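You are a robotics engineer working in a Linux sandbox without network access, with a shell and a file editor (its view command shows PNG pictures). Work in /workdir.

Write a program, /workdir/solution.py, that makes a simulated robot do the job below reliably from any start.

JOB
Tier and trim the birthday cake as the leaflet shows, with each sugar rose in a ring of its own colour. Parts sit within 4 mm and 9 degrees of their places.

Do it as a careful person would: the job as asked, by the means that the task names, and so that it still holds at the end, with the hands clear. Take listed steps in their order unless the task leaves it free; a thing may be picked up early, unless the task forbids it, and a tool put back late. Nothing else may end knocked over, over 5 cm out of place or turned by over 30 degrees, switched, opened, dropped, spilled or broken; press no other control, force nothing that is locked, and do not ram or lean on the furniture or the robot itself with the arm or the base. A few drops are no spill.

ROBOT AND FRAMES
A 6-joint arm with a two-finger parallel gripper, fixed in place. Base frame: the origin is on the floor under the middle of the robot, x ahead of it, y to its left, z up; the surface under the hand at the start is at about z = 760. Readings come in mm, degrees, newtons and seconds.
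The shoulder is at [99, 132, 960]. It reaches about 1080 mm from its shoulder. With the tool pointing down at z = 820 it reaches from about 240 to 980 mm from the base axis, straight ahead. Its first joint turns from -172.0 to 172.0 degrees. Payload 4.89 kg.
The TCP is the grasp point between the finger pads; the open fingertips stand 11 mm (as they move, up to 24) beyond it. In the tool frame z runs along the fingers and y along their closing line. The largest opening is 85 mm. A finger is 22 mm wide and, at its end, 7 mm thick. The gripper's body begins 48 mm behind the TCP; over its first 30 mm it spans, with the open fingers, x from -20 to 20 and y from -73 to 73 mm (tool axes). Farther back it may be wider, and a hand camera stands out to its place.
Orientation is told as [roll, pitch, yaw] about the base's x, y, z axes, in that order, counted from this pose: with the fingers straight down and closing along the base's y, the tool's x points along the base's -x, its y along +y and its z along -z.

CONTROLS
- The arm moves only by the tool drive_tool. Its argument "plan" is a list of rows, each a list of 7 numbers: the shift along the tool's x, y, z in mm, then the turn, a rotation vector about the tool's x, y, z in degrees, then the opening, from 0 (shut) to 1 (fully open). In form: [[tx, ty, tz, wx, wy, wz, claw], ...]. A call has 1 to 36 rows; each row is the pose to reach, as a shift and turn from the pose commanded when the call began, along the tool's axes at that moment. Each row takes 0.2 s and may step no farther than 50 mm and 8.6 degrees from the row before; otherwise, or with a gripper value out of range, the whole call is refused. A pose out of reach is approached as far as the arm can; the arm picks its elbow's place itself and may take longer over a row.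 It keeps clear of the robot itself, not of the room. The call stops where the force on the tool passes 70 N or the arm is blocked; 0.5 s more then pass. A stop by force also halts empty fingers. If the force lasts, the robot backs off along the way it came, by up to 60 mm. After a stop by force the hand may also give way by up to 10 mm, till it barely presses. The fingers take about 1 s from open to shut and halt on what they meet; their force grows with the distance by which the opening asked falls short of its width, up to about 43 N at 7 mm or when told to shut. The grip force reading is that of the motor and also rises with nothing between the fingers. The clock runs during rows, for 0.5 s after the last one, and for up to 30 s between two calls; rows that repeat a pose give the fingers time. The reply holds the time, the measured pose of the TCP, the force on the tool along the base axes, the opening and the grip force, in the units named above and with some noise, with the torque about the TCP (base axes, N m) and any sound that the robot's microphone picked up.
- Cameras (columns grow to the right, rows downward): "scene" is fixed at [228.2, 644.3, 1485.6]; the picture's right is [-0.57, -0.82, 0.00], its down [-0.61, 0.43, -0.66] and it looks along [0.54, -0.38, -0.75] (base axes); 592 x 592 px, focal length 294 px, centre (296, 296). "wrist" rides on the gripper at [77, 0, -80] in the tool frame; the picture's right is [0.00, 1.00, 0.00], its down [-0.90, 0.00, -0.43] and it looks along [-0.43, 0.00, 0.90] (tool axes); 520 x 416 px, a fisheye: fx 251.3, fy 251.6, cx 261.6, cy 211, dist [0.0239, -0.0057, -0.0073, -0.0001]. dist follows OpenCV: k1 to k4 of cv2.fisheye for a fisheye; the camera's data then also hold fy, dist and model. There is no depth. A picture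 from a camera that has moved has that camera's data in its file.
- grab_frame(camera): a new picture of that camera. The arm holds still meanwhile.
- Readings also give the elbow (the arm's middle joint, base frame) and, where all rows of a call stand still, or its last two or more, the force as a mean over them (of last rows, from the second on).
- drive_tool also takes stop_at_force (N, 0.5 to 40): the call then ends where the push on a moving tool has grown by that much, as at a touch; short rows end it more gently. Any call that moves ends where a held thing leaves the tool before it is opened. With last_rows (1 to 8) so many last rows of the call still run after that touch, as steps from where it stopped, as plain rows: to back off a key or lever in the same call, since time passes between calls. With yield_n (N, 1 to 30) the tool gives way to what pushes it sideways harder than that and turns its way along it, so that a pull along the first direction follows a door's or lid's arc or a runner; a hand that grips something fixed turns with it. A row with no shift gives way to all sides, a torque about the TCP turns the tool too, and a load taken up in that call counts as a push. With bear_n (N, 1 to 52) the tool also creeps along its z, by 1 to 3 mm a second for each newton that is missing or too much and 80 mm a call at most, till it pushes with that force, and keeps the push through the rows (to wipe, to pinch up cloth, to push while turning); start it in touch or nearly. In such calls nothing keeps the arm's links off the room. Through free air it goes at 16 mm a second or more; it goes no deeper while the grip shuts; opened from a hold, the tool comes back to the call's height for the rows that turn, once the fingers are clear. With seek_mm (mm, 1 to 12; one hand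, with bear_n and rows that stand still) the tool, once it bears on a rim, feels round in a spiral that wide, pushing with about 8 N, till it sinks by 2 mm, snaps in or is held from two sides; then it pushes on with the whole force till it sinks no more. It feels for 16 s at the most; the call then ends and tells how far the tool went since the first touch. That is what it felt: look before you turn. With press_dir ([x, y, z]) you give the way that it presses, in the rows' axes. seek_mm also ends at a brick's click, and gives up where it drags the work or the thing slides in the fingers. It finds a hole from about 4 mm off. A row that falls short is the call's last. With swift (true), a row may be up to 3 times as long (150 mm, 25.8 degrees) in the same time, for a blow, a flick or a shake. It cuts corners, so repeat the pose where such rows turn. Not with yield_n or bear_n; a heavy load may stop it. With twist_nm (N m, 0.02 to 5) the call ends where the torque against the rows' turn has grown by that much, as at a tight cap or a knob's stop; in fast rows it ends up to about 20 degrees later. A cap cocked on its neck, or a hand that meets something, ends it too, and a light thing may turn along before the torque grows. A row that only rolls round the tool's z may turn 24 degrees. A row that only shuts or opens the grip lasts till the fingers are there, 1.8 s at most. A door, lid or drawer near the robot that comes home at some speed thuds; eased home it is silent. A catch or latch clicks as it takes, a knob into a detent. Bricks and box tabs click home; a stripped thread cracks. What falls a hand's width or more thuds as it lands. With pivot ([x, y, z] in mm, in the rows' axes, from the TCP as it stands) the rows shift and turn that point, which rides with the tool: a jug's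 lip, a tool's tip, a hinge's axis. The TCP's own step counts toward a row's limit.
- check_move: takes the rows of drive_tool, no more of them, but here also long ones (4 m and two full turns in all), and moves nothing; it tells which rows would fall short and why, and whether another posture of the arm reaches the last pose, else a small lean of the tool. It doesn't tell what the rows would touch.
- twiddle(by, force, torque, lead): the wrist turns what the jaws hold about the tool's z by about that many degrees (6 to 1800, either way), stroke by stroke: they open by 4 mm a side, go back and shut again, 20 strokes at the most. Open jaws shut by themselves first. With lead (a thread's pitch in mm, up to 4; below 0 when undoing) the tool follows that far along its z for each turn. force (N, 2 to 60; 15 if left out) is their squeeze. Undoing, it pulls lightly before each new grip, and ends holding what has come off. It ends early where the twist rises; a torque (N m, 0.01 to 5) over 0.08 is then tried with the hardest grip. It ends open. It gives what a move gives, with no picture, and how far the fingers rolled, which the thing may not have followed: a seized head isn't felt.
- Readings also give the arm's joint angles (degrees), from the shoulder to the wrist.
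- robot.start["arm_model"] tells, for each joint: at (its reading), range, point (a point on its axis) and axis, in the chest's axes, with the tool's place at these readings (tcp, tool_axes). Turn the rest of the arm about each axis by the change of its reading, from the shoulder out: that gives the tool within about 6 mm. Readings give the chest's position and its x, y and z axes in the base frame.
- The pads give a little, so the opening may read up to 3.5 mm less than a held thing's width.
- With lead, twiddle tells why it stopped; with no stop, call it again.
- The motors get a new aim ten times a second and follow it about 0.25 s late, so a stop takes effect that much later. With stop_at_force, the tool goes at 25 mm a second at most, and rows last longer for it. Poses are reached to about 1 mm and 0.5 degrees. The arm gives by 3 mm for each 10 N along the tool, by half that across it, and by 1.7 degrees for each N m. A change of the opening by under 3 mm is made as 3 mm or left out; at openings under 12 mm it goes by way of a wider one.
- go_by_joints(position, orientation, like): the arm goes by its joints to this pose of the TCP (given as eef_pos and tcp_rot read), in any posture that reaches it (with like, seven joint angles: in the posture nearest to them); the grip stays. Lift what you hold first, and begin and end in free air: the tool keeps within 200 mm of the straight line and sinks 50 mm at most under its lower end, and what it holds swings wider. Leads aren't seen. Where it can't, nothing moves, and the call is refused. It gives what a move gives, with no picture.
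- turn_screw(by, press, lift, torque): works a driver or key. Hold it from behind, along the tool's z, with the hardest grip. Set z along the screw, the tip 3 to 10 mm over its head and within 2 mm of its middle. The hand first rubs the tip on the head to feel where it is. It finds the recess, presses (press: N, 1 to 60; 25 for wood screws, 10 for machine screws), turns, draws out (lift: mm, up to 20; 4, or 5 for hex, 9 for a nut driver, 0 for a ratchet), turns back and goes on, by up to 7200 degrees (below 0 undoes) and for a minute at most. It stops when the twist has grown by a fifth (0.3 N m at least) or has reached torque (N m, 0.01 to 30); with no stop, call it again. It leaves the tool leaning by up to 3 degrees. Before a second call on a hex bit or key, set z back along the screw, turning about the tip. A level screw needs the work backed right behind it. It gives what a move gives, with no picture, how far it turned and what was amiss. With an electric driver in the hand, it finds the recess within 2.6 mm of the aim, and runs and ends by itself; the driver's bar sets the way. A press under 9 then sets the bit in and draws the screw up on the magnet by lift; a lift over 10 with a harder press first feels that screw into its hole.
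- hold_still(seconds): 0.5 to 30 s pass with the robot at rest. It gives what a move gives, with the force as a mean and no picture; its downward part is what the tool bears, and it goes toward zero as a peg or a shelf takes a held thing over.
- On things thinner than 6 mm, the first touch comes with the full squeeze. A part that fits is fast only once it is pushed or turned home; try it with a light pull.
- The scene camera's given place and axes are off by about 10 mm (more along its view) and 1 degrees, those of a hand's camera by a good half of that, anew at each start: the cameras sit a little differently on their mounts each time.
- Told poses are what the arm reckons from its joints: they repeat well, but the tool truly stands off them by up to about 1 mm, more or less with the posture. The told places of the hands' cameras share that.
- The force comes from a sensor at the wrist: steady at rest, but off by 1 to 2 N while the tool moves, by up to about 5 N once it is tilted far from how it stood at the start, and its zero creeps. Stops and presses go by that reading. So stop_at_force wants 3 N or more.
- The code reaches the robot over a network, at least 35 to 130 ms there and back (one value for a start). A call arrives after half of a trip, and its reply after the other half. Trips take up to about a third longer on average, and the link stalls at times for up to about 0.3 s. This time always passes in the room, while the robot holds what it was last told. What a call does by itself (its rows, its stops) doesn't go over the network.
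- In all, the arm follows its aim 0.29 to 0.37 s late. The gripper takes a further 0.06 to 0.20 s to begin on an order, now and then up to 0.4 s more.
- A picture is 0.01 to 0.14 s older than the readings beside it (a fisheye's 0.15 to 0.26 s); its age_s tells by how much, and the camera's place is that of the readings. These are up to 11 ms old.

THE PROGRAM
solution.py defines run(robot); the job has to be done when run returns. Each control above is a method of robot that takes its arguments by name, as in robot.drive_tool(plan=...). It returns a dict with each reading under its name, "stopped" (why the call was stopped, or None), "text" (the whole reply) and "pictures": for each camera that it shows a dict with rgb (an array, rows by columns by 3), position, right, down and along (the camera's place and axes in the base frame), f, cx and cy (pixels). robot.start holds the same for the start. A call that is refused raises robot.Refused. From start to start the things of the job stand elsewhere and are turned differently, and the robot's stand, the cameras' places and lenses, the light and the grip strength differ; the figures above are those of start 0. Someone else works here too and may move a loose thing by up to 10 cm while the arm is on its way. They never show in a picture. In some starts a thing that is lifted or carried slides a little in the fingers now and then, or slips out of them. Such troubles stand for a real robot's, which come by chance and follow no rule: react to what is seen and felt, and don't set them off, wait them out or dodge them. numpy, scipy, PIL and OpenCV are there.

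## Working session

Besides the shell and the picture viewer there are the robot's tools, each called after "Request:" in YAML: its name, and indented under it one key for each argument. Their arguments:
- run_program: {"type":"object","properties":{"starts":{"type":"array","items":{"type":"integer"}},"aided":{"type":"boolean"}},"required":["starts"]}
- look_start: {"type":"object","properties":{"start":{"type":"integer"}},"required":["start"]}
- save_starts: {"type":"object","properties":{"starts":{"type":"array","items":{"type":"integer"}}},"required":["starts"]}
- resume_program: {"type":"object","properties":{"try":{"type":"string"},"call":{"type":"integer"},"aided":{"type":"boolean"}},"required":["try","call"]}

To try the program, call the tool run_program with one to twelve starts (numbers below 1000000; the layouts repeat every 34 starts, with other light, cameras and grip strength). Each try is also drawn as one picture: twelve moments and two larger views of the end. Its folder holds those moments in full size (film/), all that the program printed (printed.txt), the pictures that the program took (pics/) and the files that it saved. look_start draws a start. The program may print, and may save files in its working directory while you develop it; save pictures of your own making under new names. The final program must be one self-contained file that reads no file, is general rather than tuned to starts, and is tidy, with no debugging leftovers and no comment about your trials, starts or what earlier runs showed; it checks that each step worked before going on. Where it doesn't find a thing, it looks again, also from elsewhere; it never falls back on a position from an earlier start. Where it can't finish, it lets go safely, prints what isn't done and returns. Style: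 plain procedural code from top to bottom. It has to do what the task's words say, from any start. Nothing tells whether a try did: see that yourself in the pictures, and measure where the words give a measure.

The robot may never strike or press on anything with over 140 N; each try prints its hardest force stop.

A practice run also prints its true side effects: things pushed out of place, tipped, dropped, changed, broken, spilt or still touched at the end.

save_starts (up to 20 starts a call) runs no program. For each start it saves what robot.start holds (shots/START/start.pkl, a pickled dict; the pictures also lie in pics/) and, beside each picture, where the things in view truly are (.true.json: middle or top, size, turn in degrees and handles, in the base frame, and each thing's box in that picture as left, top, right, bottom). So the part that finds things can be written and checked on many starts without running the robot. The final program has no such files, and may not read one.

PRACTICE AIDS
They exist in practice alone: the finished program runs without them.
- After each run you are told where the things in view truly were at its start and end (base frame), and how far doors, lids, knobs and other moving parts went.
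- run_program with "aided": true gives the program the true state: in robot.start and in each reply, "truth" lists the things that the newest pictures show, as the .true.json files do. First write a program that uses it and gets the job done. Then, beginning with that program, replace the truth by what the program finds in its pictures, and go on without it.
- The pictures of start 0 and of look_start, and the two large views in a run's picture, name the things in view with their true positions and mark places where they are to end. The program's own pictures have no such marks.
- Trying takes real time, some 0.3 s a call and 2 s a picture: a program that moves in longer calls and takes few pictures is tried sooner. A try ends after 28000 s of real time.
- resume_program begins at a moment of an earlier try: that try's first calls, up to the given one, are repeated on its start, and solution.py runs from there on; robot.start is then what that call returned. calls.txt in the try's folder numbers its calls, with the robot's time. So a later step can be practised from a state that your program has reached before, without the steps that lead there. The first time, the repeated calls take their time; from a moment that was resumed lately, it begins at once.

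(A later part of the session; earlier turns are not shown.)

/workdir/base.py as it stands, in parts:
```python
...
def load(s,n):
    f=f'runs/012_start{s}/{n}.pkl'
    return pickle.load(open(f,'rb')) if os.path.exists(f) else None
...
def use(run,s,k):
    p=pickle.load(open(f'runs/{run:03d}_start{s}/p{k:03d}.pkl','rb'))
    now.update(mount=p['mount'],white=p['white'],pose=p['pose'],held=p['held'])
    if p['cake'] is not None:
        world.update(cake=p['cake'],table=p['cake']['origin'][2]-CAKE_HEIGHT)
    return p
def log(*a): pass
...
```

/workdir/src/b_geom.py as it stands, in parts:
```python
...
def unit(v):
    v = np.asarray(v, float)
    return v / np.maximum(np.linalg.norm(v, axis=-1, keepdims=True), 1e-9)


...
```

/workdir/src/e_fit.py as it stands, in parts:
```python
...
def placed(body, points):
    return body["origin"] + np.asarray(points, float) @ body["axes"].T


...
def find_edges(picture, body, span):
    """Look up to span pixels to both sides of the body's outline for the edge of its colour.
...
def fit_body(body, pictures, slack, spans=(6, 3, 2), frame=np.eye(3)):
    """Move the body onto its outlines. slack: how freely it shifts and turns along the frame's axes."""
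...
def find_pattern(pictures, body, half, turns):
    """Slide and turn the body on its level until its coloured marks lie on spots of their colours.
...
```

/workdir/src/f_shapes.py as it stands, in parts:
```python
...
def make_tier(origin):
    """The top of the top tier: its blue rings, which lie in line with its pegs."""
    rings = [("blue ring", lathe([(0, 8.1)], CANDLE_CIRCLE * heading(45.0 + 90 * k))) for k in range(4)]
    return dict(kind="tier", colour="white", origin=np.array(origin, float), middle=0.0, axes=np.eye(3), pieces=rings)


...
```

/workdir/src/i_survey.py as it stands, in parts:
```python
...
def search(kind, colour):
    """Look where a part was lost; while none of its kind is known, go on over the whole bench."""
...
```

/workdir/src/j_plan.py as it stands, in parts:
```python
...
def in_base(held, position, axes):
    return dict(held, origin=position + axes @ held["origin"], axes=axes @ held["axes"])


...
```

```bash
cd /workdir && cat > a7.py <<'E'
from base import *
import re
def rings(p,tier):
    out=[]
    for k in range(4):
        b=dict(tier,pieces=[tier['pieces'][k]])
        if len(find_edges(p,b,3))<30: out.append(None); continue
        f=fit_body(b,[p],[4,4,0,0,0,0],(6,3,2)); out.append(placed(f,b['pieces'][0][1].mean(0)) if f['match']>0.5 else None)
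    return out
def seps(p,tier):
    r=rings(p,tier); y=p['hand'][1][:,1]; o=[]
    for k in range(4):
        a,b=r[k],r[(k+1)%4]
        if a is not None and b is not None: o.append('%s%.1f'%('y' if abs(unit(a-b)@y)>.7 else 'x',np.linalg.norm(a-b)))
    return o
for s in 137,144,148,150,153,157:
    L=open(f'runs/026_start{s}/log.txt').read().split('\n'); res=[]
    for i,l in enumerate(L):
        if re.search('HAND (gripped|lifted|over) tier tool',l):
            k=int([x for x in L[:i] if '  pic' in x][-1].split()[2]); p=use(26,s,k)
            tier=in_base(p['held'],*p['hand']); res.append(l.split()[2][0]+':'+','.join(seps(p,tier)))
            if s==153 and len(res)==1: keep=p,tier
    print(s,*res)
p,tier=keep; use(26,153,125)
ims=pickle.load(open('runs/030_start153/ims.pkl','rb'))
print(*[','.join(seps({**{k:p[k] for k in('position','told_axes','f','fy','cx','cy','dist','hand','width')},'rgb':im},tier))[1:5] for im in ims])
E
python a7.py
```

```text
137 g:y50.3 l:y50.3 o:y50.3
144 g:y50.6 l:y50.5 o:y50.5
148 g:y50.6 l:y50.4 o:y50.4
150 g:y48.1 l:y50.1 g:y48.4 l:y48.5 o: g:y51.7 l:y50.9 o:y51.4 g:y52.9 l:y51.8 o:y50.8 g:y51.2 l:y51.1
153 g:y53.5 l:
157 g:y48.9 l:y48.9 o:y48.7 g:y52.4
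48.8 51.4 52.9 52.9 52.5 51.4 50.3 49.3 49.0 49.1 48.6   49.9 51.9 53.2 53.1 52.7 51.6 50.3 50.0 49.9 48.8 48.1 48.4 50.0 52.1 53.3 53.7 53.3 52.3 51.4 50.1 49.1 49.2 48.6   48.8 51.2 52.8 53.1 52.7 52.3 52.1 51.8 51.6 51.3 51.3 51.1 51.0 50.9 50.9 50.8 50.8 50.8 50.7 50.6 50.6 50.6
```

```bash
cd /workdir && cat > a8.py <<'E'
from base import *
import re
exec(open('a7.py').read().split('for s in')[0].split('import re')[1])
def show(run,s,t0,t1,n=5):
    res=[]; ims=[]
    for f in sorted(glob.glob(f'runs/{run:03d}_start{s}/p*.pkl')):
        p=pickle.load(open(f,'rb'))
        if not t0<=p['t']<=t1: continue
        p=use(run,s,int(f[-7:-4])); T=[t for t in p['truth'] if 'top cake' in t['name']]
        if not T or T[0]['tilt']>8: continue
        c=np.array(T[0]['centre'],float)+[0,0,17]
        if np.linalg.norm(c-p['position'])>260 or p['held'] is not None: continue
        tier=find_pattern([p],make_tier(c),10,range(-45,45,3)); r=rings(p,tier)
        if any(x is None for x in r): continue
        d=[np.linalg.norm(r[k]-r[(k+1)%4]) for k in range(4)]
        res.append('%d:%.1f/%.1f'%(p['t'],(d[0]+d[2])/2,(d[1]+d[3])/2))
    print(s,*res[:n])
show(26,137,800,1000,8); show(26,144,800,1000,8); show(26,150,870,1100,14); show(26,153,840,1100,8); show(26,157,840,930,8)
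E
python a8.py
```

```text
137 826:57.6/57.6 830:57.5/57.5 881:57.6/57.7 886:57.7/57.7 944:57.7/57.8
144 872:57.9/58.1 912:57.9/57.8 916:57.7/57.8
150 874:57.8/57.8 878:57.8/58.0 902:57.8/54.1 908:58.0/54.3 911:57.8/54.1 913:57.7/54.0 917:57.8/54.1 970:57.7/52.4 974:57.8/52.3 974:57.8/52.3 976:57.8/52.2 980:57.7/52.3 1016:57.9/52.3 1020:57.9/52.5
153 849:57.9/58.1 853:58.1/58.1
157 850:57.6/57.6 854:57.6/57.5 901:55.2/57.7 905:55.3/57.7 905:55.2/57.7 907:55.2/57.6 910:55.1/57.6
```

```bash
cd /workdir && for s in 137 153; do grep -m1 " grip [0-9][0-9]\.[0-9] " runs/026_start$s/log.txt; grep -m1 "==" runs/026_start$s/log.txt; t=$(grep -m1 "^[0-9]* grip " runs/026_start$s/log.txt | cut -d' ' -f1); awk -v t=$t '$2>t-7 && $2<t+1' runs/026_start$s/calls.txt | tr '\n' ';'; echo; done; cat > solution.py <<'E'
import numpy as np
def run(robot):
    def rows(ws): return robot.drive_tool(plan=[[0,0,0,0,0,0,w/85] for w in ws])
    def f(r): return '%.1f/%.1f%s'%(r['grip_width'],r['gripper_force'],'!' if r['stopped'] else '')
    for a in 28.5,28,27.5,27.2,27,26.7,26.4,26,25.5,25,24,22:
        t=rows([35]*2)['t']
        r=rows([a]); out=[f(r)]; t=r['t']-t
        for k in range(4): out.append(f(robot.hold_still(seconds=0.5)))
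        print(a,'%.1fs'%t,*out)
    rows([38,38])
E
```

```text
127 grip 26.5 16.8 [-0.1, -0.1, -0.2]
74 == rose pink [48.3, -384.8, 23.6] [-0.57, 0.18, -0.8] 0.91 0.72 grip [-17.2, 35.0] 6.3 -108.05 2.42 False
40 81.1 s drive_tool;41 83.8 s drive_tool;42 86.3 s drive_tool;43 88.0 s drive_tool;44 88.0 s grab_frame;
125 grip 26.4 38.3 [0.5, -0.7, -0.5]
70 == rose pink [-172.3, -262.4, 19.3] [0.0, 0.01, -1.0] 0.67 0.71 grip [45.0, 30.0] 6.3 -150.28 12.0 False
36 75.4 s drive_tool;37 78.2 s drive_tool;38 80.7 s drive_tool;39 82.5 s drive_tool;40 82.6 s grab_frame;
```

```bash
cd /workdir && ls && wc -l src/*.py && cat build.sh && cat dev.py && cat solution.py | head -60
```

```text
a1.py
a2.py
a3.py
a4.py
a5.py
a6.py
a7.py
a8.py
base.py
build.sh
cal0.npy
cal4.npy
cal7.npy
cals.pkl
cam.py
dev.py
e1.py
e2.py
e3.py
e4.py
e5.py
e6.py
e7.py
e8.py
e9.py
ed.py
lib0.py
lyi.py
meas.py
pics
pk.py
runs
sheet.py
shots
si.py
sm.py
solution.py
src
src_v1
start0
t1.py
t2.py
t3.py
t4.py
t5.py
t6.py
tab.py
tab2.py
trk.py
up.py
v
x1.py
x2.py
x3.py
x4.py
x5.py
x6.py
x7.py
x8.py
x9.py
y1.py
y2.py
y3.py
y4.py
y5.py
y6.py
y7.py
y8.py
z1.py
z2.py
z3.py
z4.py
z5.py
z6.py
   53 src/a_head.py
  170 src/b_geom.py
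   72 src/c_move.py
   59 src/d_cam.py
  166 src/e_fit.py
  137 src/f_shapes.py
  201 src/g_find.py
   82 src/h_travel.py
  209 src/i_survey.py
  161 src/j_plan.py
  228 src/k_handle.py
  114 src/z_job.py
 1652 total
#!/bin/sh
cat src/*.py dev.py "$@" > solution.py && python -c "import ast;ast.parse(open('solution.py').read())"


import pickle, time
RESUME=None
def log(*a):
    with open('log.txt','a') as f: print('%.0f'%now['reply']['t'],*[np.round(x,1).tolist() if isinstance(x,np.ndarray) else round(float(x),2) if isinstance(x,(float,np.floating)) else x for x in a],file=f)
_count=[0]; _calls=[0]
class dev_wrap:
    def __init__(s,r): s.r=r; s.Refused=r.Refused; s.start=r.start
    def __getattr__(s,n):
        def call(**k):
            r=getattr(s.r,n)(**k); _calls[0]+=1
            if r.get('stopped') and 'as was asked' not in r['stopped']: log('STOP call',_calls[0],r['stopped'][:160],r['eef_pos'])
            return r
        return call
def dev_state(*a):
    pickle.dump((world,{k:v for k,v in now.items() if k not in('robot','reply')}),open('w%03d.pkl'%_calls[0],'wb')); log('state',_calls[0],*a)
def dev_resume():
    if not RESUME: return False
    w,n=pickle.loads(RESUME); world.update(w); now.update(n); return True
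def take_picture():
    r=now['robot'].grab_frame(camera='wrist'); picture=dict(r['pictures']['wrist'])
    left, _, right = np.linalg.svd(np.column_stack([picture["right"], picture["down"], picture["along"]]))
    picture.update(told_axes=left @ right, hand=(now["position"], now["axes"]), width=now["width"])
    _count[0]+=1
    pickle.dump(dict(picture,truth=r.get('truth'),pose=now['pose'],mount=now['mount'],white=now.get('white'),held=now['held'],t=now['reply']['t'],cake=world.get('cake')),open('p%03d.pkl'%_count[0],'wb'))
    log('  pic',_count[0],now['pose'].round())
    now['truth']=r.get('truth')
    return picture
def dev_hand(tag,picture=None):
    if picture is None: take_picture()
    held=now['held']
    if held is None or not now['truth']: return
    ch={'rose':-0.6,'bell':25.3,'candle':21.0,'pillar':3.5,'tier':-17}[held['kind']]
    b=in_base(held,now['position'],now['axes']); c=placed(b,ch*UP)
    T=[t for t in now['truth'] if held['kind'] in t['name'] and np.linalg.norm(c-t['centre'])<40]
    if not T: return log('HAND',tag,'not in truth')
    t=min(T,key=lambda t:np.linalg.norm(c-t['centre']))
    log('HAND',tag,held['kind'],'tool off',(t['centre']-c)@now['axes'],'tilt',angle_between(b['axes'][:,2],UP),t['tilt'],'w',now['width'],now['reply']['gripper_force'])
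import numpy as np
def run(robot):
    def rows(ws): return robot.drive_tool(plan=[[0,0,0,0,0,0,w/85] for w in ws])
    def f(r): return '%.1f/%.1f%s'%(r['grip_width'],r['gripper_force'],'!' if r['stopped'] else '')
    for a in 28.5,28,27.5,27.2,27,26.7,26.4,26,25.5,25,24,22:
        t=rows([35]*2)['t']
        r=rows([a]); out=[f(r)]; t=r['t']-t
        for k in range(4): out.append(f(robot.hold_still(seconds=0.5)))
        print(a,'%.1fs'%t,*out)
    rows([38,38])
```

```bash
cd /workdir && cat src/a_head.py src/b_geom.py src/c_move.py
```

```text
"""Tier and trim the birthday cake in the leaflet's order: pink roses, yellow roses,
pillars, top tier, bell, candles.

Lengths are in mm, angles in degrees. A hand pose is [x, y, z, yaw, tilt]: the fingers
always close along a level line, yaw is the way the hand camera faces, and a positive
tilt points the fingers that way, which brings the camera low.
"""
import cv2
import numpy as np
from scipy import ndimage
from scipy.optimize import least_squares
from scipy.spatial.transform import Rotation

cv2.setNumThreads(1)

UP = np.array([0.0, 0.0, 1.0])
BENCH_TOP = 760.0
FULL_OPEN = 85.0
CAMERA_AT = np.array([77.0, 0.0, -80.0])
CAMERA_LEAN = 25.5

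# The arm: link lengths and the joint ranges that are used.
UPPER_ARM, FOREARM, WRIST_SIDE, WRIST_LINK, HAND_LENGTH = 425.0, 392.0, 134.0, 100.0, 242.0
JOINT_LOW = np.array([-163.0, -88.0, 11.0, -58.0, 21.0, -171.0])
JOINT_HIGH = np.array([163.0, 108.0, 161.0, 218.0, 159.0, 171.0])

# The two tiers.
CAKE_HEIGHT, CAKE_RADIUS, ROSE_CIRCLE, PILLAR_CIRCLE = 87.0, 110.0, 90.0, 46.0
TIER_HEIGHT, TIER_RADIUS, TIER_PEG, CANDLE_CIRCLE, DOWEL_HEIGHT = 65.0, 55.0, 11.0, 41.1, 30.0
PILLAR_HEIGHT = 56.0

# Each colour as ranges of (lowest hue, highest hue, least saturation).
COLOURS = {"pink": [(-42, 1, 0.19)], "yellow": [(34, 64, 0.5), (43, 66, 0.24)], "brass": [(-30, 58, 0.45)],
           "blue": [(-168, -141, 0.22)], "purple": [(-105, -62, 0.2)],
           "pink ring": [(-48, 4, 0.11)], "yellow ring": [(38, 70, 0.2)], "blue ring": [(-172, -138, 0.11)]}

# What is known of the robot and the bench; filled in as the job goes on.
now = {}
world = {}


class Trouble(Exception):
    """A step did not work; the message says why."""


class Missing(Trouble):
    """A part is nowhere on the bench."""


class Hidden(Trouble):
    """The hand camera cannot be brought to look at a place."""


# ---------------------------------------------------------------- geometry

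def unit(v):
    v = np.asarray(v, float)
    return v / np.maximum(np.linalg.norm(v, axis=-1, keepdims=True), 1e-9)


def heading(angle):
    """Level unit vectors at these angles from the base's x."""
    a = np.radians(angle)
    return np.stack([np.cos(a), np.sin(a), np.zeros_like(a)], -1)


def bearing(v):
    return np.degrees(np.arctan2(v[..., 1], v[..., 0]))


def wrap(angle, period=360.0):
    return (angle + period / 2) % period - period / 2


def angle_between(a, b):
    return np.degrees(np.arccos(np.clip(np.sum(unit(a) * unit(b), -1), -1, 1)))


def turn_z(angle):
    return Rotation.from_euler("z", angle, degrees=True).as_matrix()


def across(axis):
    """Two unit vectors at right angles to the axis and to each other."""
    u = unit(np.cross(axis, UP if abs(axis[2]) < 0.9 else [1.0, 0.0, 0.0]))
    return u, np.cross(axis, u)


def hand_axes(pose):
    """The tool's x, y and z as columns, for one pose or for many."""
    pose = np.asarray(pose, float)
    ahead, tilt = heading(pose[..., 3]), np.radians(pose[..., 4:5])
    x = -np.cos(tilt) * ahead - np.sin(tilt) * UP
    z = np.sin(tilt) * ahead - np.cos(tilt) * UP
    return np.stack([x, np.cross(z, x), z], -1)


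def grid(*values):
    """Every combination of the values, one to a row."""
    return np.stack(np.meshgrid(*values, indexing="ij"), -1).reshape(-1, len(values)).astype(float)


# ---------------------------------------------------------------- the robot's body

def arm_posture(poses):
    """For many poses: how many degrees the joints have to spare, and points along the wrist and forearm."""
    axes = hand_axes(poses)
    z = axes[..., 2]
    wrist = poses[:, :3] - HAND_LENGTH * z
    rel = wrist - now["shoulder"]
    flat = np.maximum(np.hypot(rel[:, 0], rel[:, 1]), WRIST_SIDE + 1)
    q1 = bearing(rel) - np.degrees(np.arcsin(WRIST_SIDE / flat))
    out, side = heading(q1), heading(q1 + 90)
    lean = np.arctan2(-np.sum(z * out, 1), -z[:, 2])
    link = np.cos(lean)[:, None] * out - np.sin(lean)[:, None] * UP
    knuckle = wrist - WRIST_LINK * link
    r, h = np.sum((knuckle - now["shoulder"]) * out, 1), knuckle[:, 2] - now["shoulder"][2]
    bend = np.arccos(np.clip((r * r + h * h - UPPER_ARM ** 2 - FOREARM ** 2) / (2 * UPPER_ARM * FOREARM), -1, 1))
    q2 = np.arctan2(r, h) - np.arctan2(FOREARM * np.sin(bend), UPPER_ARM + FOREARM * np.cos(bend))
    roll = np.degrees(np.arctan2(np.sum(link * axes[..., 1], 1), -np.sum(link * axes[..., 0], 1)))
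    roll = q1 - poses[:, 3] + wrap(roll - (q1 - poses[:, 3]))
    joints = np.column_stack([q1, np.degrees(q2), np.degrees(bend), np.degrees(q2 + bend - lean),
                              angle_between(z, side), roll])
    spare = np.minimum(joints - JOINT_LOW, JOINT_HIGH - joints).min(1)
    elbow = now["shoulder"] + UPPER_ARM * (np.sin(q2)[:, None] * out + np.cos(q2)[:, None] * UP)
    end = knuckle - (WRIST_SIDE - 7) * side
    points = [wrist, wrist - 25 * z, knuckle, knuckle - 20 * link, (knuckle + end) / 2, end,
              0.8 * end + 0.2 * elbow, 0.6 * end + 0.4 * elbow]
    return spare, np.stack(points, 1)


def finger_reach(opening):
    """How far the fingertips stand beyond the TCP; they swing on a 57 mm link."""
    return np.sqrt(57.0 ** 2 - (opening / 2 - 6) ** 2) - 33.0


def finger_balls(opening):
    """Both fingers as balls [x, y, z, radius] in the tool frame."""
    y, tip = opening / 2, finger_reach(opening)
    balls = [[x, y + 3.5, tip - back, 3.5] for x in (-7.5, -2.5, 2.5, 7.5) for back in (3.5, 9.5)]
    balls += [[x, y + 3.5, tip - back, 3.8] for x in (-7.5, 7.5) for back in (16, 23, 30)]
    balls += [[x, y + out, tip - 0.5, 0.5] for x in (-10.5, 10.5) for out in (0.5, 6.5)]
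    balls += [[0, y + 6, tip - back, 6.5] for back in (14, 24)]
    balls += [[x, y + 8, tip - 42, 8.5] for x in (-11, 0, 11)]
    balls += [[x, y + 25, tip - 48, 9] for x in (-6, 6)]
    balls += [[x, y / 2 + 10, tip / 2 - 48, 10] for x in (-10, 10)]
    balls += [[x, y / 2 + 39, tip / 2 - 52, 12] for x in (-7, 7)]
    balls = np.array(balls)
    return np.vstack([balls, balls * [1, -1, 1, 1]])


def hand_balls(opening):
    """Fingers, gripper body and camera as balls in the tool frame."""
    body = [[0, y, -68, 20] for y in (-53, -27, 0, 27, 53)]
    body += [[0, 0, z, 41] for z in (-103, -130, -160, -195)]
    body += [[82, 0, -91, 27], [55, 0, -108, 16]]
    return np.vstack([finger_balls(opening), body])


# ---------------------------------------------------------------- clearance

def box(centre, half, axes):
    return "box", np.array(centre, float), np.array(half, float), axes


def rod(start, end, radius):
    return "rod", np.array(start, float), np.array(end, float), radius


def drum(top, radius, height):
    return "drum", np.array(top, float), radius, height


def distance_to(solid, points):
    """Signed distance from the points to a box, a rod with round ends or an upright drum."""
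    kind, origin, a, b = solid
    rel = points - origin
    if kind == "rod":
        line = a - origin
        share = np.clip(rel @ line / max(line @ line, 1e-6), 0, 1)
        return np.linalg.norm(rel - share[..., None] * line, axis=-1) - b
    if kind == "box":
        over = np.abs(rel @ b) - a
    else:
        over = np.stack([np.hypot(rel[..., 0], rel[..., 1]) - a, np.abs(rel[..., 2] + b / 2) - b / 2], -1)
    return np.linalg.norm(np.maximum(over, 0), axis=-1) + np.minimum(over.max(-1), 0)


def gap(poses, balls, solids, limit=40.0):
    """The least distance, up to limit, between balls that ride on the tool and the solids."""
    points = poses[:, None, :3] + balls[:, :3] @ hand_axes(poses).transpose(0, 2, 1)
    return ball_gap(points, balls[:, 3], solids, limit)


def ball_gap(points, radii, solids, limit):
    least = np.full(len(points), limit)
    middle = points.mean(0)
    spread = np.linalg.norm(points - middle, axis=-1).max(0) + radii + limit
    for solid in solids:
        near = distance_to(solid, middle) < spread
        if near.any():
            least = np.minimum(least, (distance_to(solid, points[:, near]) - radii[near]).min(1))
    return least


def clearance(poses, opening, solids, load=None, limit=40.0, reserve=3.0):
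    """The room left at each pose; very negative where a joint is within the reserve of its range's end.

    The bulky parts, whose shape is known less well than the fingers', count as 6 mm thicker.
    """
    poses = np.atleast_2d(np.asarray(poses, float))
    spare, arm = arm_posture(poses)
    reached, room = spare > reserve, np.full(len(poses), -1000.0)
    if reached.any():
        balls = hand_balls(opening)
        balls[balls[:, 3] > 15, 3] += 6
        if load is not None:
            balls = np.vstack([balls, load])
        room[reached] = np.minimum(gap(poses[reached], balls, solids, limit),
                                   ball_gap(arm[reached], np.full(arm.shape[1], 62.0), solids, limit))
    return room


# ---------------------------------------------------------------- moving

def note_reply(reply, target=None):
    """Keep the readings, and the best guess of the pose that is now commanded."""
    position = np.array(reply["eef_pos"], float)
    axes = Rotation.from_euler("xyz", reply["tcp_rot"], degrees=True).as_matrix() @ np.diag([-1.0, 1.0, -1.0])
    yaw = bearing(axes[:, 1]) - 90
    near_yaw = reply["joint angles"][0] - reply["joint angles"][-1]
    tilt = np.degrees(np.arctan2(-axes[2, 0], -axes[2, 2]))
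    now.update(reply=reply, position=position, axes=axes, width=reply["grip_width"],
               force=np.array(reply.get("mean force", reply["ft_force"]), float),
               pose=np.array([*position, near_yaw + wrap(yaw - near_yaw), tilt]),
               aim=(position, axes))
    if target is not None and np.linalg.norm(target[:3] - position) < 1.5:
        half = Rotation.from_matrix(axes.T @ hand_axes(target)).as_rotvec() / 2
        now["aim"] = (position + target[:3]) / 2, axes @ Rotation.from_rotvec(half).as_matrix()


def steps_along(start, end, step, turn=8.0):
    """Poses from start to end, no more than step mm and turn degrees apart, eased at both ends."""
    change = end - start
    rows = max(np.linalg.norm(change[:3]) / step, np.hypot(change[3], change[4]) / turn)
    count = int(np.ceil(rows))
    weights = np.ones(max(count, 1)) if count < 3 else np.array([0.4] + [1.0] * count + [0.4])
    return start + np.cumsum(weights)[:, None] / weights.sum() * change


def send(poses, **options):
    """Drive through the poses, in as many calls as it takes. False if a call was stopped."""
    poses = list(poses)
    while poses:
        count = min(len(poses), 36)
        while count > 1 and max(np.hypot(*(p[3:] - now["pose"][3:])) for p in poses[:count]) > 160:
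            count -= 1
        part, poses = np.array(poses[:count]), poses[count:]
        position, axes = now["aim"]
        shifts = (part[:, :3] - position) @ axes
        turns = Rotation.from_matrix(axes.T @ hand_axes(part)).as_rotvec(degrees=True)
        plan = np.column_stack([shifts, turns, np.full(count, now["opening"] / FULL_OPEN)])
        try:
            reply = now["robot"].drive_tool(plan=plan.tolist(), **options)
        except now["robot"].Refused as refusal:
            raise Trouble(f"a move was refused ({refusal})")
        short = np.linalg.norm(part[-1, :3] - position) < 80
        note_reply(reply, part[-1] if short and not reply["stopped"] else None)
        if reply["stopped"] or np.linalg.norm(part[-1, :3] - now["position"]) > 12:
            return False
    return True


def move(*waypoints, step=45.0, settle=2, **options):
    """Go through the waypoints in straight lines. False if the move was stopped."""
    poses, last = [], now["pose"]
    for waypoint in waypoints:
        waypoint = np.array(waypoint, float)
        poses += list(steps_along(last, waypoint, step, 7.6))
        last = waypoint
    return send(poses + [last] * settle, **options)


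def set_fingers(opening):
    """Open or shut the fingers where the hand stands."""
    now["opening"] = float(np.clip(opening, 0, FULL_OPEN))
    aim = now["aim"]
    note_reply(now["robot"].drive_tool(plan=[[0, 0, 0, 0, 0, 0, now["opening"] / FULL_OPEN]] * 3))
    now["aim"] = aim


def raised(pose, by):
    return np.array(pose, float) + [0, 0, by, 0, 0]
```

```bash
cd /workdir && cat src/k_handle.py src/z_job.py
```

```text
# ---------------------------------------------------------------- taking and putting

def is_holding():
    """Whether the fingers still press on the part that they took."""
    held = now["held"]
    if held is None or held["kind"] != "tier" and now["width"] < now["opening"] + 1.2:
        return False
    if now["reply"]["gripper_force"] < 1.5:
        note_reply(now["robot"].hold_still(seconds=0.5))
    return now["reply"]["gripper_force"] >= 1.5


def check_hold():
    if now["held"] is not None and not is_holding():
        world["lost"] = now["position"]
        raise Trouble(f"the {now['held']['kind']} slipped out")


def feel_down(goal, step, force=4.0):
    """Go to the pose slowly. False if the hand or its part touched something on the way."""
    arrived = move(goal, step=step, settle=2, stop_at_force=force)
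    check_hold()
    return arrived


def squeeze_dowel():
    """Close on the top tier's soft dowel a little harder each time, till it is just enough to carry it."""
    asked = 13.3
    for _ in range(9):
        set_fingers(22)
        set_fingers(asked)
        forces = [now["robot"].hold_still(seconds=0.5)["gripper_force"] for _ in range(3)]
        log("squeeze", asked, forces, now["width"])
        if np.median(forces) >= 4.3 or now["width"] < asked + 0.3:
            return
        asked -= 0.3 if np.median(forces) > 3.5 else 0.5


def pick_up(part, grip, pictures):
    """Come down on the part, make sure that it is still there, grip it and lift it."""
    pose, kind, wide = grip["pose"].copy(), part["kind"], grip["width"] + grip["play"]
    now["opening"] = wide
    travel(raised(pose, HOVER))
    picture, again = take_picture(), part
    if shows_outline(part):
        again = fit_body(part, pictures + [picture, picture], [1.5, 1.5, 1, 0, 0, 0], (3, 2))
        log("hover", outline_match([picture], again), colour_cover(picture, again), again["origin"] - part["origin"])
        if has_moved(picture, again) and len(mishaps_at(part)) < 2:
            world["lost"] = middle_of(part)
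            raise Trouble(f"the {kind} has been moved")
    pose[:3] += again["origin"] - part["origin"]
    if not (move(raised(pose, 36), settle=0) and feel_down(raised(pose, 12), 4.0) and feel_down(pose, 2.5)):
        raise Trouble(f"the fingers met something beside the {kind}")
    if kind == "tier":
        squeeze_dowel()
    else:
        set_fingers(grip["width"] - 8)
    log("grip", now["width"], now["reply"]["gripper_force"], now["position"] - pose[:3])
    now["held"] = dict(in_tool(again, now["position"], now["axes"]), width=max(now["width"], grip["width"]))
    if not is_holding() or not -4.5 < now["width"] - grip["width"] < (2.5 if grip["direct"] else 5):
        now["held"] = None
        set_fingers(wide)
        raise Trouble(f"the fingers did not close on the {kind}")
    now["held"]["origin"][1] -= placed(now["held"], grip["height"] * UP)[1]
    forget(part)
    dev_hand("gripped")
    move(raised(pose, 10), raised(pose, HOVER), step=8.0)
    check_hold()
    dev_hand("lifted")


def let_go():
    """Open the fingers a little and draw the hand straight up. Returns the part where it was left."""
    held, now["held"] = now["held"], None
    part = in_base(held, now["position"], now["axes"])
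    set_fingers(held["width"] + PLAY)
    move(raised(now["pose"], HOVER), step=14.0)
    return part


def lay_down():
    """Put the held part down on the free bench."""
    held, solids = now["held"], obstacles()
    plan = plan_laying(held, held["width"], solids, False) or plan_laying(held, held["width"], solids, True)
    if plan is None:
        raise Trouble(f"there is no place to put the {held['kind']} down")
    log("lay", plan["pose"], plan["drop"])
    travel(raised(plan["pose"], 30), step=carrying_step())
    check_hold()
    dev_hand("laying")
    feel_down(raised(plan["pose"], -1.5), 2.0)
    world["parts"].append(let_go())


def carrying_step():
    return 20.0 if now["held"]["kind"] == "tier" else 35.0


def seat_pose(plan, height):
    return putting_poses(now["held"], seat_place(plan["seat"]) + height * UP, [plan["yaw"]])[0]


def approach_seat(seats):
    """Carry the held part to above all that stands on the cake, and see there that the seat has stayed put."""
    held = now["held"]
    for _ in range(3):
        plan = plan_seating(held, held["width"], seats, obstacles())
        if plan is None:
            raise Trouble(f"there is no room to seat the {held['kind']}")
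        base, place = plan["seat"]["base"], seat_place(plan["seat"])
        tops = [part_balls(seated_part(seat)) @ [0, 0, 1, 1] for seat in world["seats"] if seat["filled"]]
        highest = max([place[2]] + [top.max() for top in tops]) - place[2]
        log("seat", seat_pose(plan, 0), plan["drop"])
        travel(seat_pose(plan, SHAPES[held["kind"]]["tip"] + max(25, highest + 12)), step=carrying_step())
        check_hold()
        picture = take_picture()
        dev_hand("over", picture)
        if not has_moved(picture, with_marks(base, world[base])):
            return plan
        log("base doubted")
        locate(base, look_at(place, 2, 240, (20, 30)))
        if np.linalg.norm(seat_place(plan["seat"]) - place) < 3:
            travel(seat_pose(plan, SHAPES[held["kind"]]["tip"] + 25), step=carrying_step())
            return plan
    raise Trouble("the cake does not stay in its place")


def note_slide():
    """Correct the held part's place in the hand, as far as the camera shows it. Returns how far it had slid."""
    if now["held"]["kind"] == "pillar":
        return 0.0
    picture = take_picture()
    dev_hand("slide", picture)
    part, side = in_base(now["held"], *picture["hand"]), now["axes"][:, 1]
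    sight = unit(middle_of(part) - camera_pose(picture)[0])
    frame = np.column_stack([np.cross(side, sight), side, sight])
    fits = [fit_body(dict(part, origin=part["origin"] + start * frame[:, 0]), [picture], [3, 0.5, 0.1, 0, 0, 0],
                     (5, 3, 2), frame) for start in (0, -4, 4, -8, 8)]
    fit = max(fits, key=lambda fit: fit["match"] - 0.01 * np.linalg.norm(fit["origin"] - part["origin"]))
    slide = (fit["origin"] - part["origin"]) @ frame[:, 0]
    log("slide", slide, fit["match"])
    if abs(slide) < 1.5 or fit["match"] < 0.3:
        return 0.0
    now["held"]["origin"] = now["held"]["origin"] + slide * frame[:, 0] @ now["axes"]
    return abs(slide)


def feel_into_seat(plan, shift):
    """Lower the held part in short steps. False if it comes down beside its hole.

    A part gives way in the fingers to very little force, so the push is read at rest after each
    step, and a faint one has to show twice in a row.
    """
    tip = SHAPES[now["held"]["kind"]]["tip"]
    level, rubs, faint, free = tip + 5.5, 0, False, []
    for height in tip + 12, tip + 10, tip + 8:
        feel_down(seat_pose(plan, height) + shift, 4.5)
        free.append(now["force"])
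    while True:
        arrived = feel_down(seat_pose(plan, level) + shift, 1.3, 3.5)
        height, push = now["position"][2] - seat_pose(plan, 0)[2], now["force"] - np.median(free, 0)
        sideways, pressed = np.hypot(*push[:2]), not arrived or push[2] > (1.0 if faint else 2.2)
        log("insert", shift[:2], arrived, height, push)
        if arrived and level <= plan["drop"]:
            return True
        if pressed and (sideways < max(1.1, 0.4 * push[2]) or rubs > 6):
            return height < 0.4 * tip
        if pressed or sideways > 1.6:
            shift, rubs = shift + [*(0.7 * unit(push[:2])), 0, 0, 0], rubs + 1
        faint = push[2] > 1.0
        if not faint and level > tip:
            free.append(now["force"])
        if not pressed:
            level = max(level - (1.0 if faint else 2.5 if level > tip - 14 else 7), plan["drop"])


def insert(plan):
    """Bring the held part into its seat, trying to both sides of it if need be. False if it finds no way in."""
    tip = SHAPES[now["held"]["kind"]]["tip"]
    for offset in 0, 3, -3, 0, 6, -6:
        note_slide()
        entered = feel_into_seat(plan, np.array([*(offset * heading(plan["yaw"])), 0, 0]))
        if entered and (now["held"]["kind"] != "rose" or note_slide() < 5):
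            return True
        move(raised(now["pose"], seat_pose(plan, tip + 14)[2] - now["position"][2]), step=5.0)
    return False


def check_seat(seat):
    """Look whether the part sits in its seat, and note where its tier now stands."""
    base, pictures = seat["base"], []
    seat["filled"] = True
    for _ in range(3):
        target = (seat_place(seat) + 2 * world[base]["origin"]) / 3
        pictures = look_at(target, 1, 225, (25, 35), pictures)
        locate(base, pictures)
        expected = seated_part(seat)
        part = fit_body(expected, pictures, [1, 1, 3, 0, 0, 0], (4, 2))
        log("seated", part["origin"] - expected["origin"], part["match"])
        if part["match"] > 0.45 and np.linalg.norm(part["origin"] - expected["origin"]) < 3:
            return
    seat["filled"], world["lost"] = False, seat_place(seat)
    raise Trouble(f"the {seat['kind']} does not sit in its place")


def set_tier_down(plan):
    """Lower the top tier till its pegs meet the pillars, let go, and look that it has sunk in level."""
    seat = plan["seat"]
    arrived = feel_down(seat_pose(plan, TIER_PEG + 8), 2.5, 3.0) and feel_down(seat_pose(plan, 1), 1.2, 3.0)
    log("tier down", arrived, now["position"][2] - seat_pose(plan, 0)[2])
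    world["parts"].append(let_go())
    find_parts("tier", "white", look_at(seat_place(seat), 2, 200, (10, 35)), seat_place(seat), 30, True)
    log("tier", world["tier"] and (world["tier"]["origin"] - seat_place(seat)).round(1).tolist())
    if not seat["filled"]:
        raise Trouble("the top tier does not sit on its pillars")


def seat_held_part(seats):
    kind = now["held"]["kind"]
    plan = approach_seat(seats)
    if kind == "tier":
        return set_tier_down(plan)
    if not insert(plan):
        raise Trouble(f"the {kind} does not go into its seat")
    let_go()
    check_seat(plan["seat"])


# ---------------------------------------------------------------- the job

STEPS = [("rose", "pink", "pink roses"), ("rose", "yellow", "yellow roses"), ("pillar", "pale", "pillars"),
         ("tier", "white", "top tier"), ("bell", "brass", "bell"), ("candle", "blue", "candles")]


def take(part, seats):
    """Look at the part and pick it up, for one of the seats if it can go straight there. Returns whether it can."""
    part, pictures = look_closely(part)
    doubtful = part["axes"][2, 2] < 0.99 and part.get("pin", 1) < 0.4 and floor_under(middle_of(part)) > world["table"]
    grip = choose_grip(part, [] if doubtful else seats, obstacles(part))
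    attempt = dict(place=middle_of(part), pose=None if grip is None else grip["pose"])
    world["mishaps"].append(attempt)
    if grip is None:
        hindrance = find_hindrance(part) if seats and len(mishaps_at(part)) > 1 else None
        if hindrance is None:
            raise Trouble(f"there is no room to grip the {part['kind']}")
        return take(hindrance, [])
    log("==", part["kind"], part["colour"], part["origin"] - world["middle"], part["axes"][:, 2].round(2).tolist(), part["match"], part.get("pin"), "grip", grip["pose"][3:], grip["width"], grip["slant"], grip["room"], grip["direct"])
    pick_up(part, grip, pictures)
    world["mishaps"].pop()
    return grip["direct"]


def fetch_one(kind, colour):
    """Bring one part a stage nearer to its seat: into it, or to the free bench to be taken up anew."""
    dev_state(kind, colour)
    if world["lost"] is not None or not loose(kind, colour):
        return search(kind, colour)
    seats = empty_seats(kind, colour)
    surest = sorted(loose(kind, colour), key=lambda part: -part["match"] - abs(part["axes"][2, 2]))[:len(seats)]
    part = min(surest, key=lambda part: 3 * len(mishaps_at(part)) + part["axes"][2, 2]
               - 5 * (floor_under(middle_of(part)) > world["table"]))
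    if take(part, seats):
        seat_held_part(seats)
    else:
        lay_down()


def recover():
    """After a mishap: get the hand empty and clear."""
    if not is_holding():
        now["held"] = None
    if clearance(now["pose"], max(now["opening"], now["width"]), obstacles(), load_balls())[0] < 15:
        move(raised(now["pose"], HOVER), step=8.0)
    if now["held"] is not None:
        lay_down()


def do_step(kind, colour):
    """Fill all the seats of this kind; a setback is met by looking and trying again."""
    searches = 0
    for _ in range(12 + 3 * len(empty_seats(kind, colour))):
        if not empty_seats(kind, colour) or searches == 2:
            break
        try:
            recover()
            fetch_one(kind, colour)
        except Trouble as trouble:
            print(f"Setback: {trouble}.")
            log("SETBACK", str(trouble)); dev_hand("setback")
            searches += isinstance(trouble, Missing)
    if empty_seats(kind, colour):
        raise Trouble(f"the {kind} could not be put in its place")


def check_cake():
    """Look at the finished cake from several sides. False if a rose, the bell or a candle has left its seat."""
    pictures = look_at(world["cake"]["origin"] + 50 * UP, 4, 270, (30, 45))
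    for seat in [seat for seat in world["seats"] if seat["kind"] in ("rose", "bell", "candle")]:
        covers = [cover for picture in pictures for cover in colour_cover(picture, seated_part(seat))]
        log("final", seat["kind"], np.round(covers, 2).tolist())
        if covers and max(covers) < 0.6:
            seat["filled"], world["lost"] = False, seat_place(seat)
    return all(seat["filled"] for seat in world["seats"])


def finish():
    """Leave nothing in the hand, and the hand clear of the cake."""
    try:
        recover()
        travel([*(world["middle"] + [-80, -300, 320]), 0, 0])
    except Trouble:
        if is_holding():
            move(raised(now["pose"], world["table"] - now["position"][2]), step=3.0, stop_at_force=3.5)
            let_go()


def run(robot):
    now.update(robot=dev_wrap(robot), opening=FULL_OPEN, held=None, mount=np.zeros(6),
               shoulder=np.array(robot.start["chest position"]) + [60, 0, 0])
    world.update(cake=None, tier=None, tray=None, rack=[], parts=[], lost=None, mishaps=[], seats=make_seats())
    note_reply(robot.start)
    try:
        if not dev_resume():
            note_bench(find_cake())
            calibrate()
            log("calibrated", now["mount"], world["cake"]["origin"])
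            survey_pillars_and_tier()
            survey_trimmings()
            log("survey", [part["kind"][0] + part["colour"][0] for part in world["parts"]])
        for _ in range(2):
            for kind, colour, _ in STEPS:
                do_step(kind, colour)
            if check_cake():
                break
    except Trouble as trouble:
        print(f"Stopped: {trouble}.")
    if world["cake"]:
        finish()
    missing = [name for kind, colour, name in STEPS if empty_seats(kind, colour)]
    print("Not done: " + ", ".join(missing) + "." if missing else "The cake is tiered and trimmed.")
```

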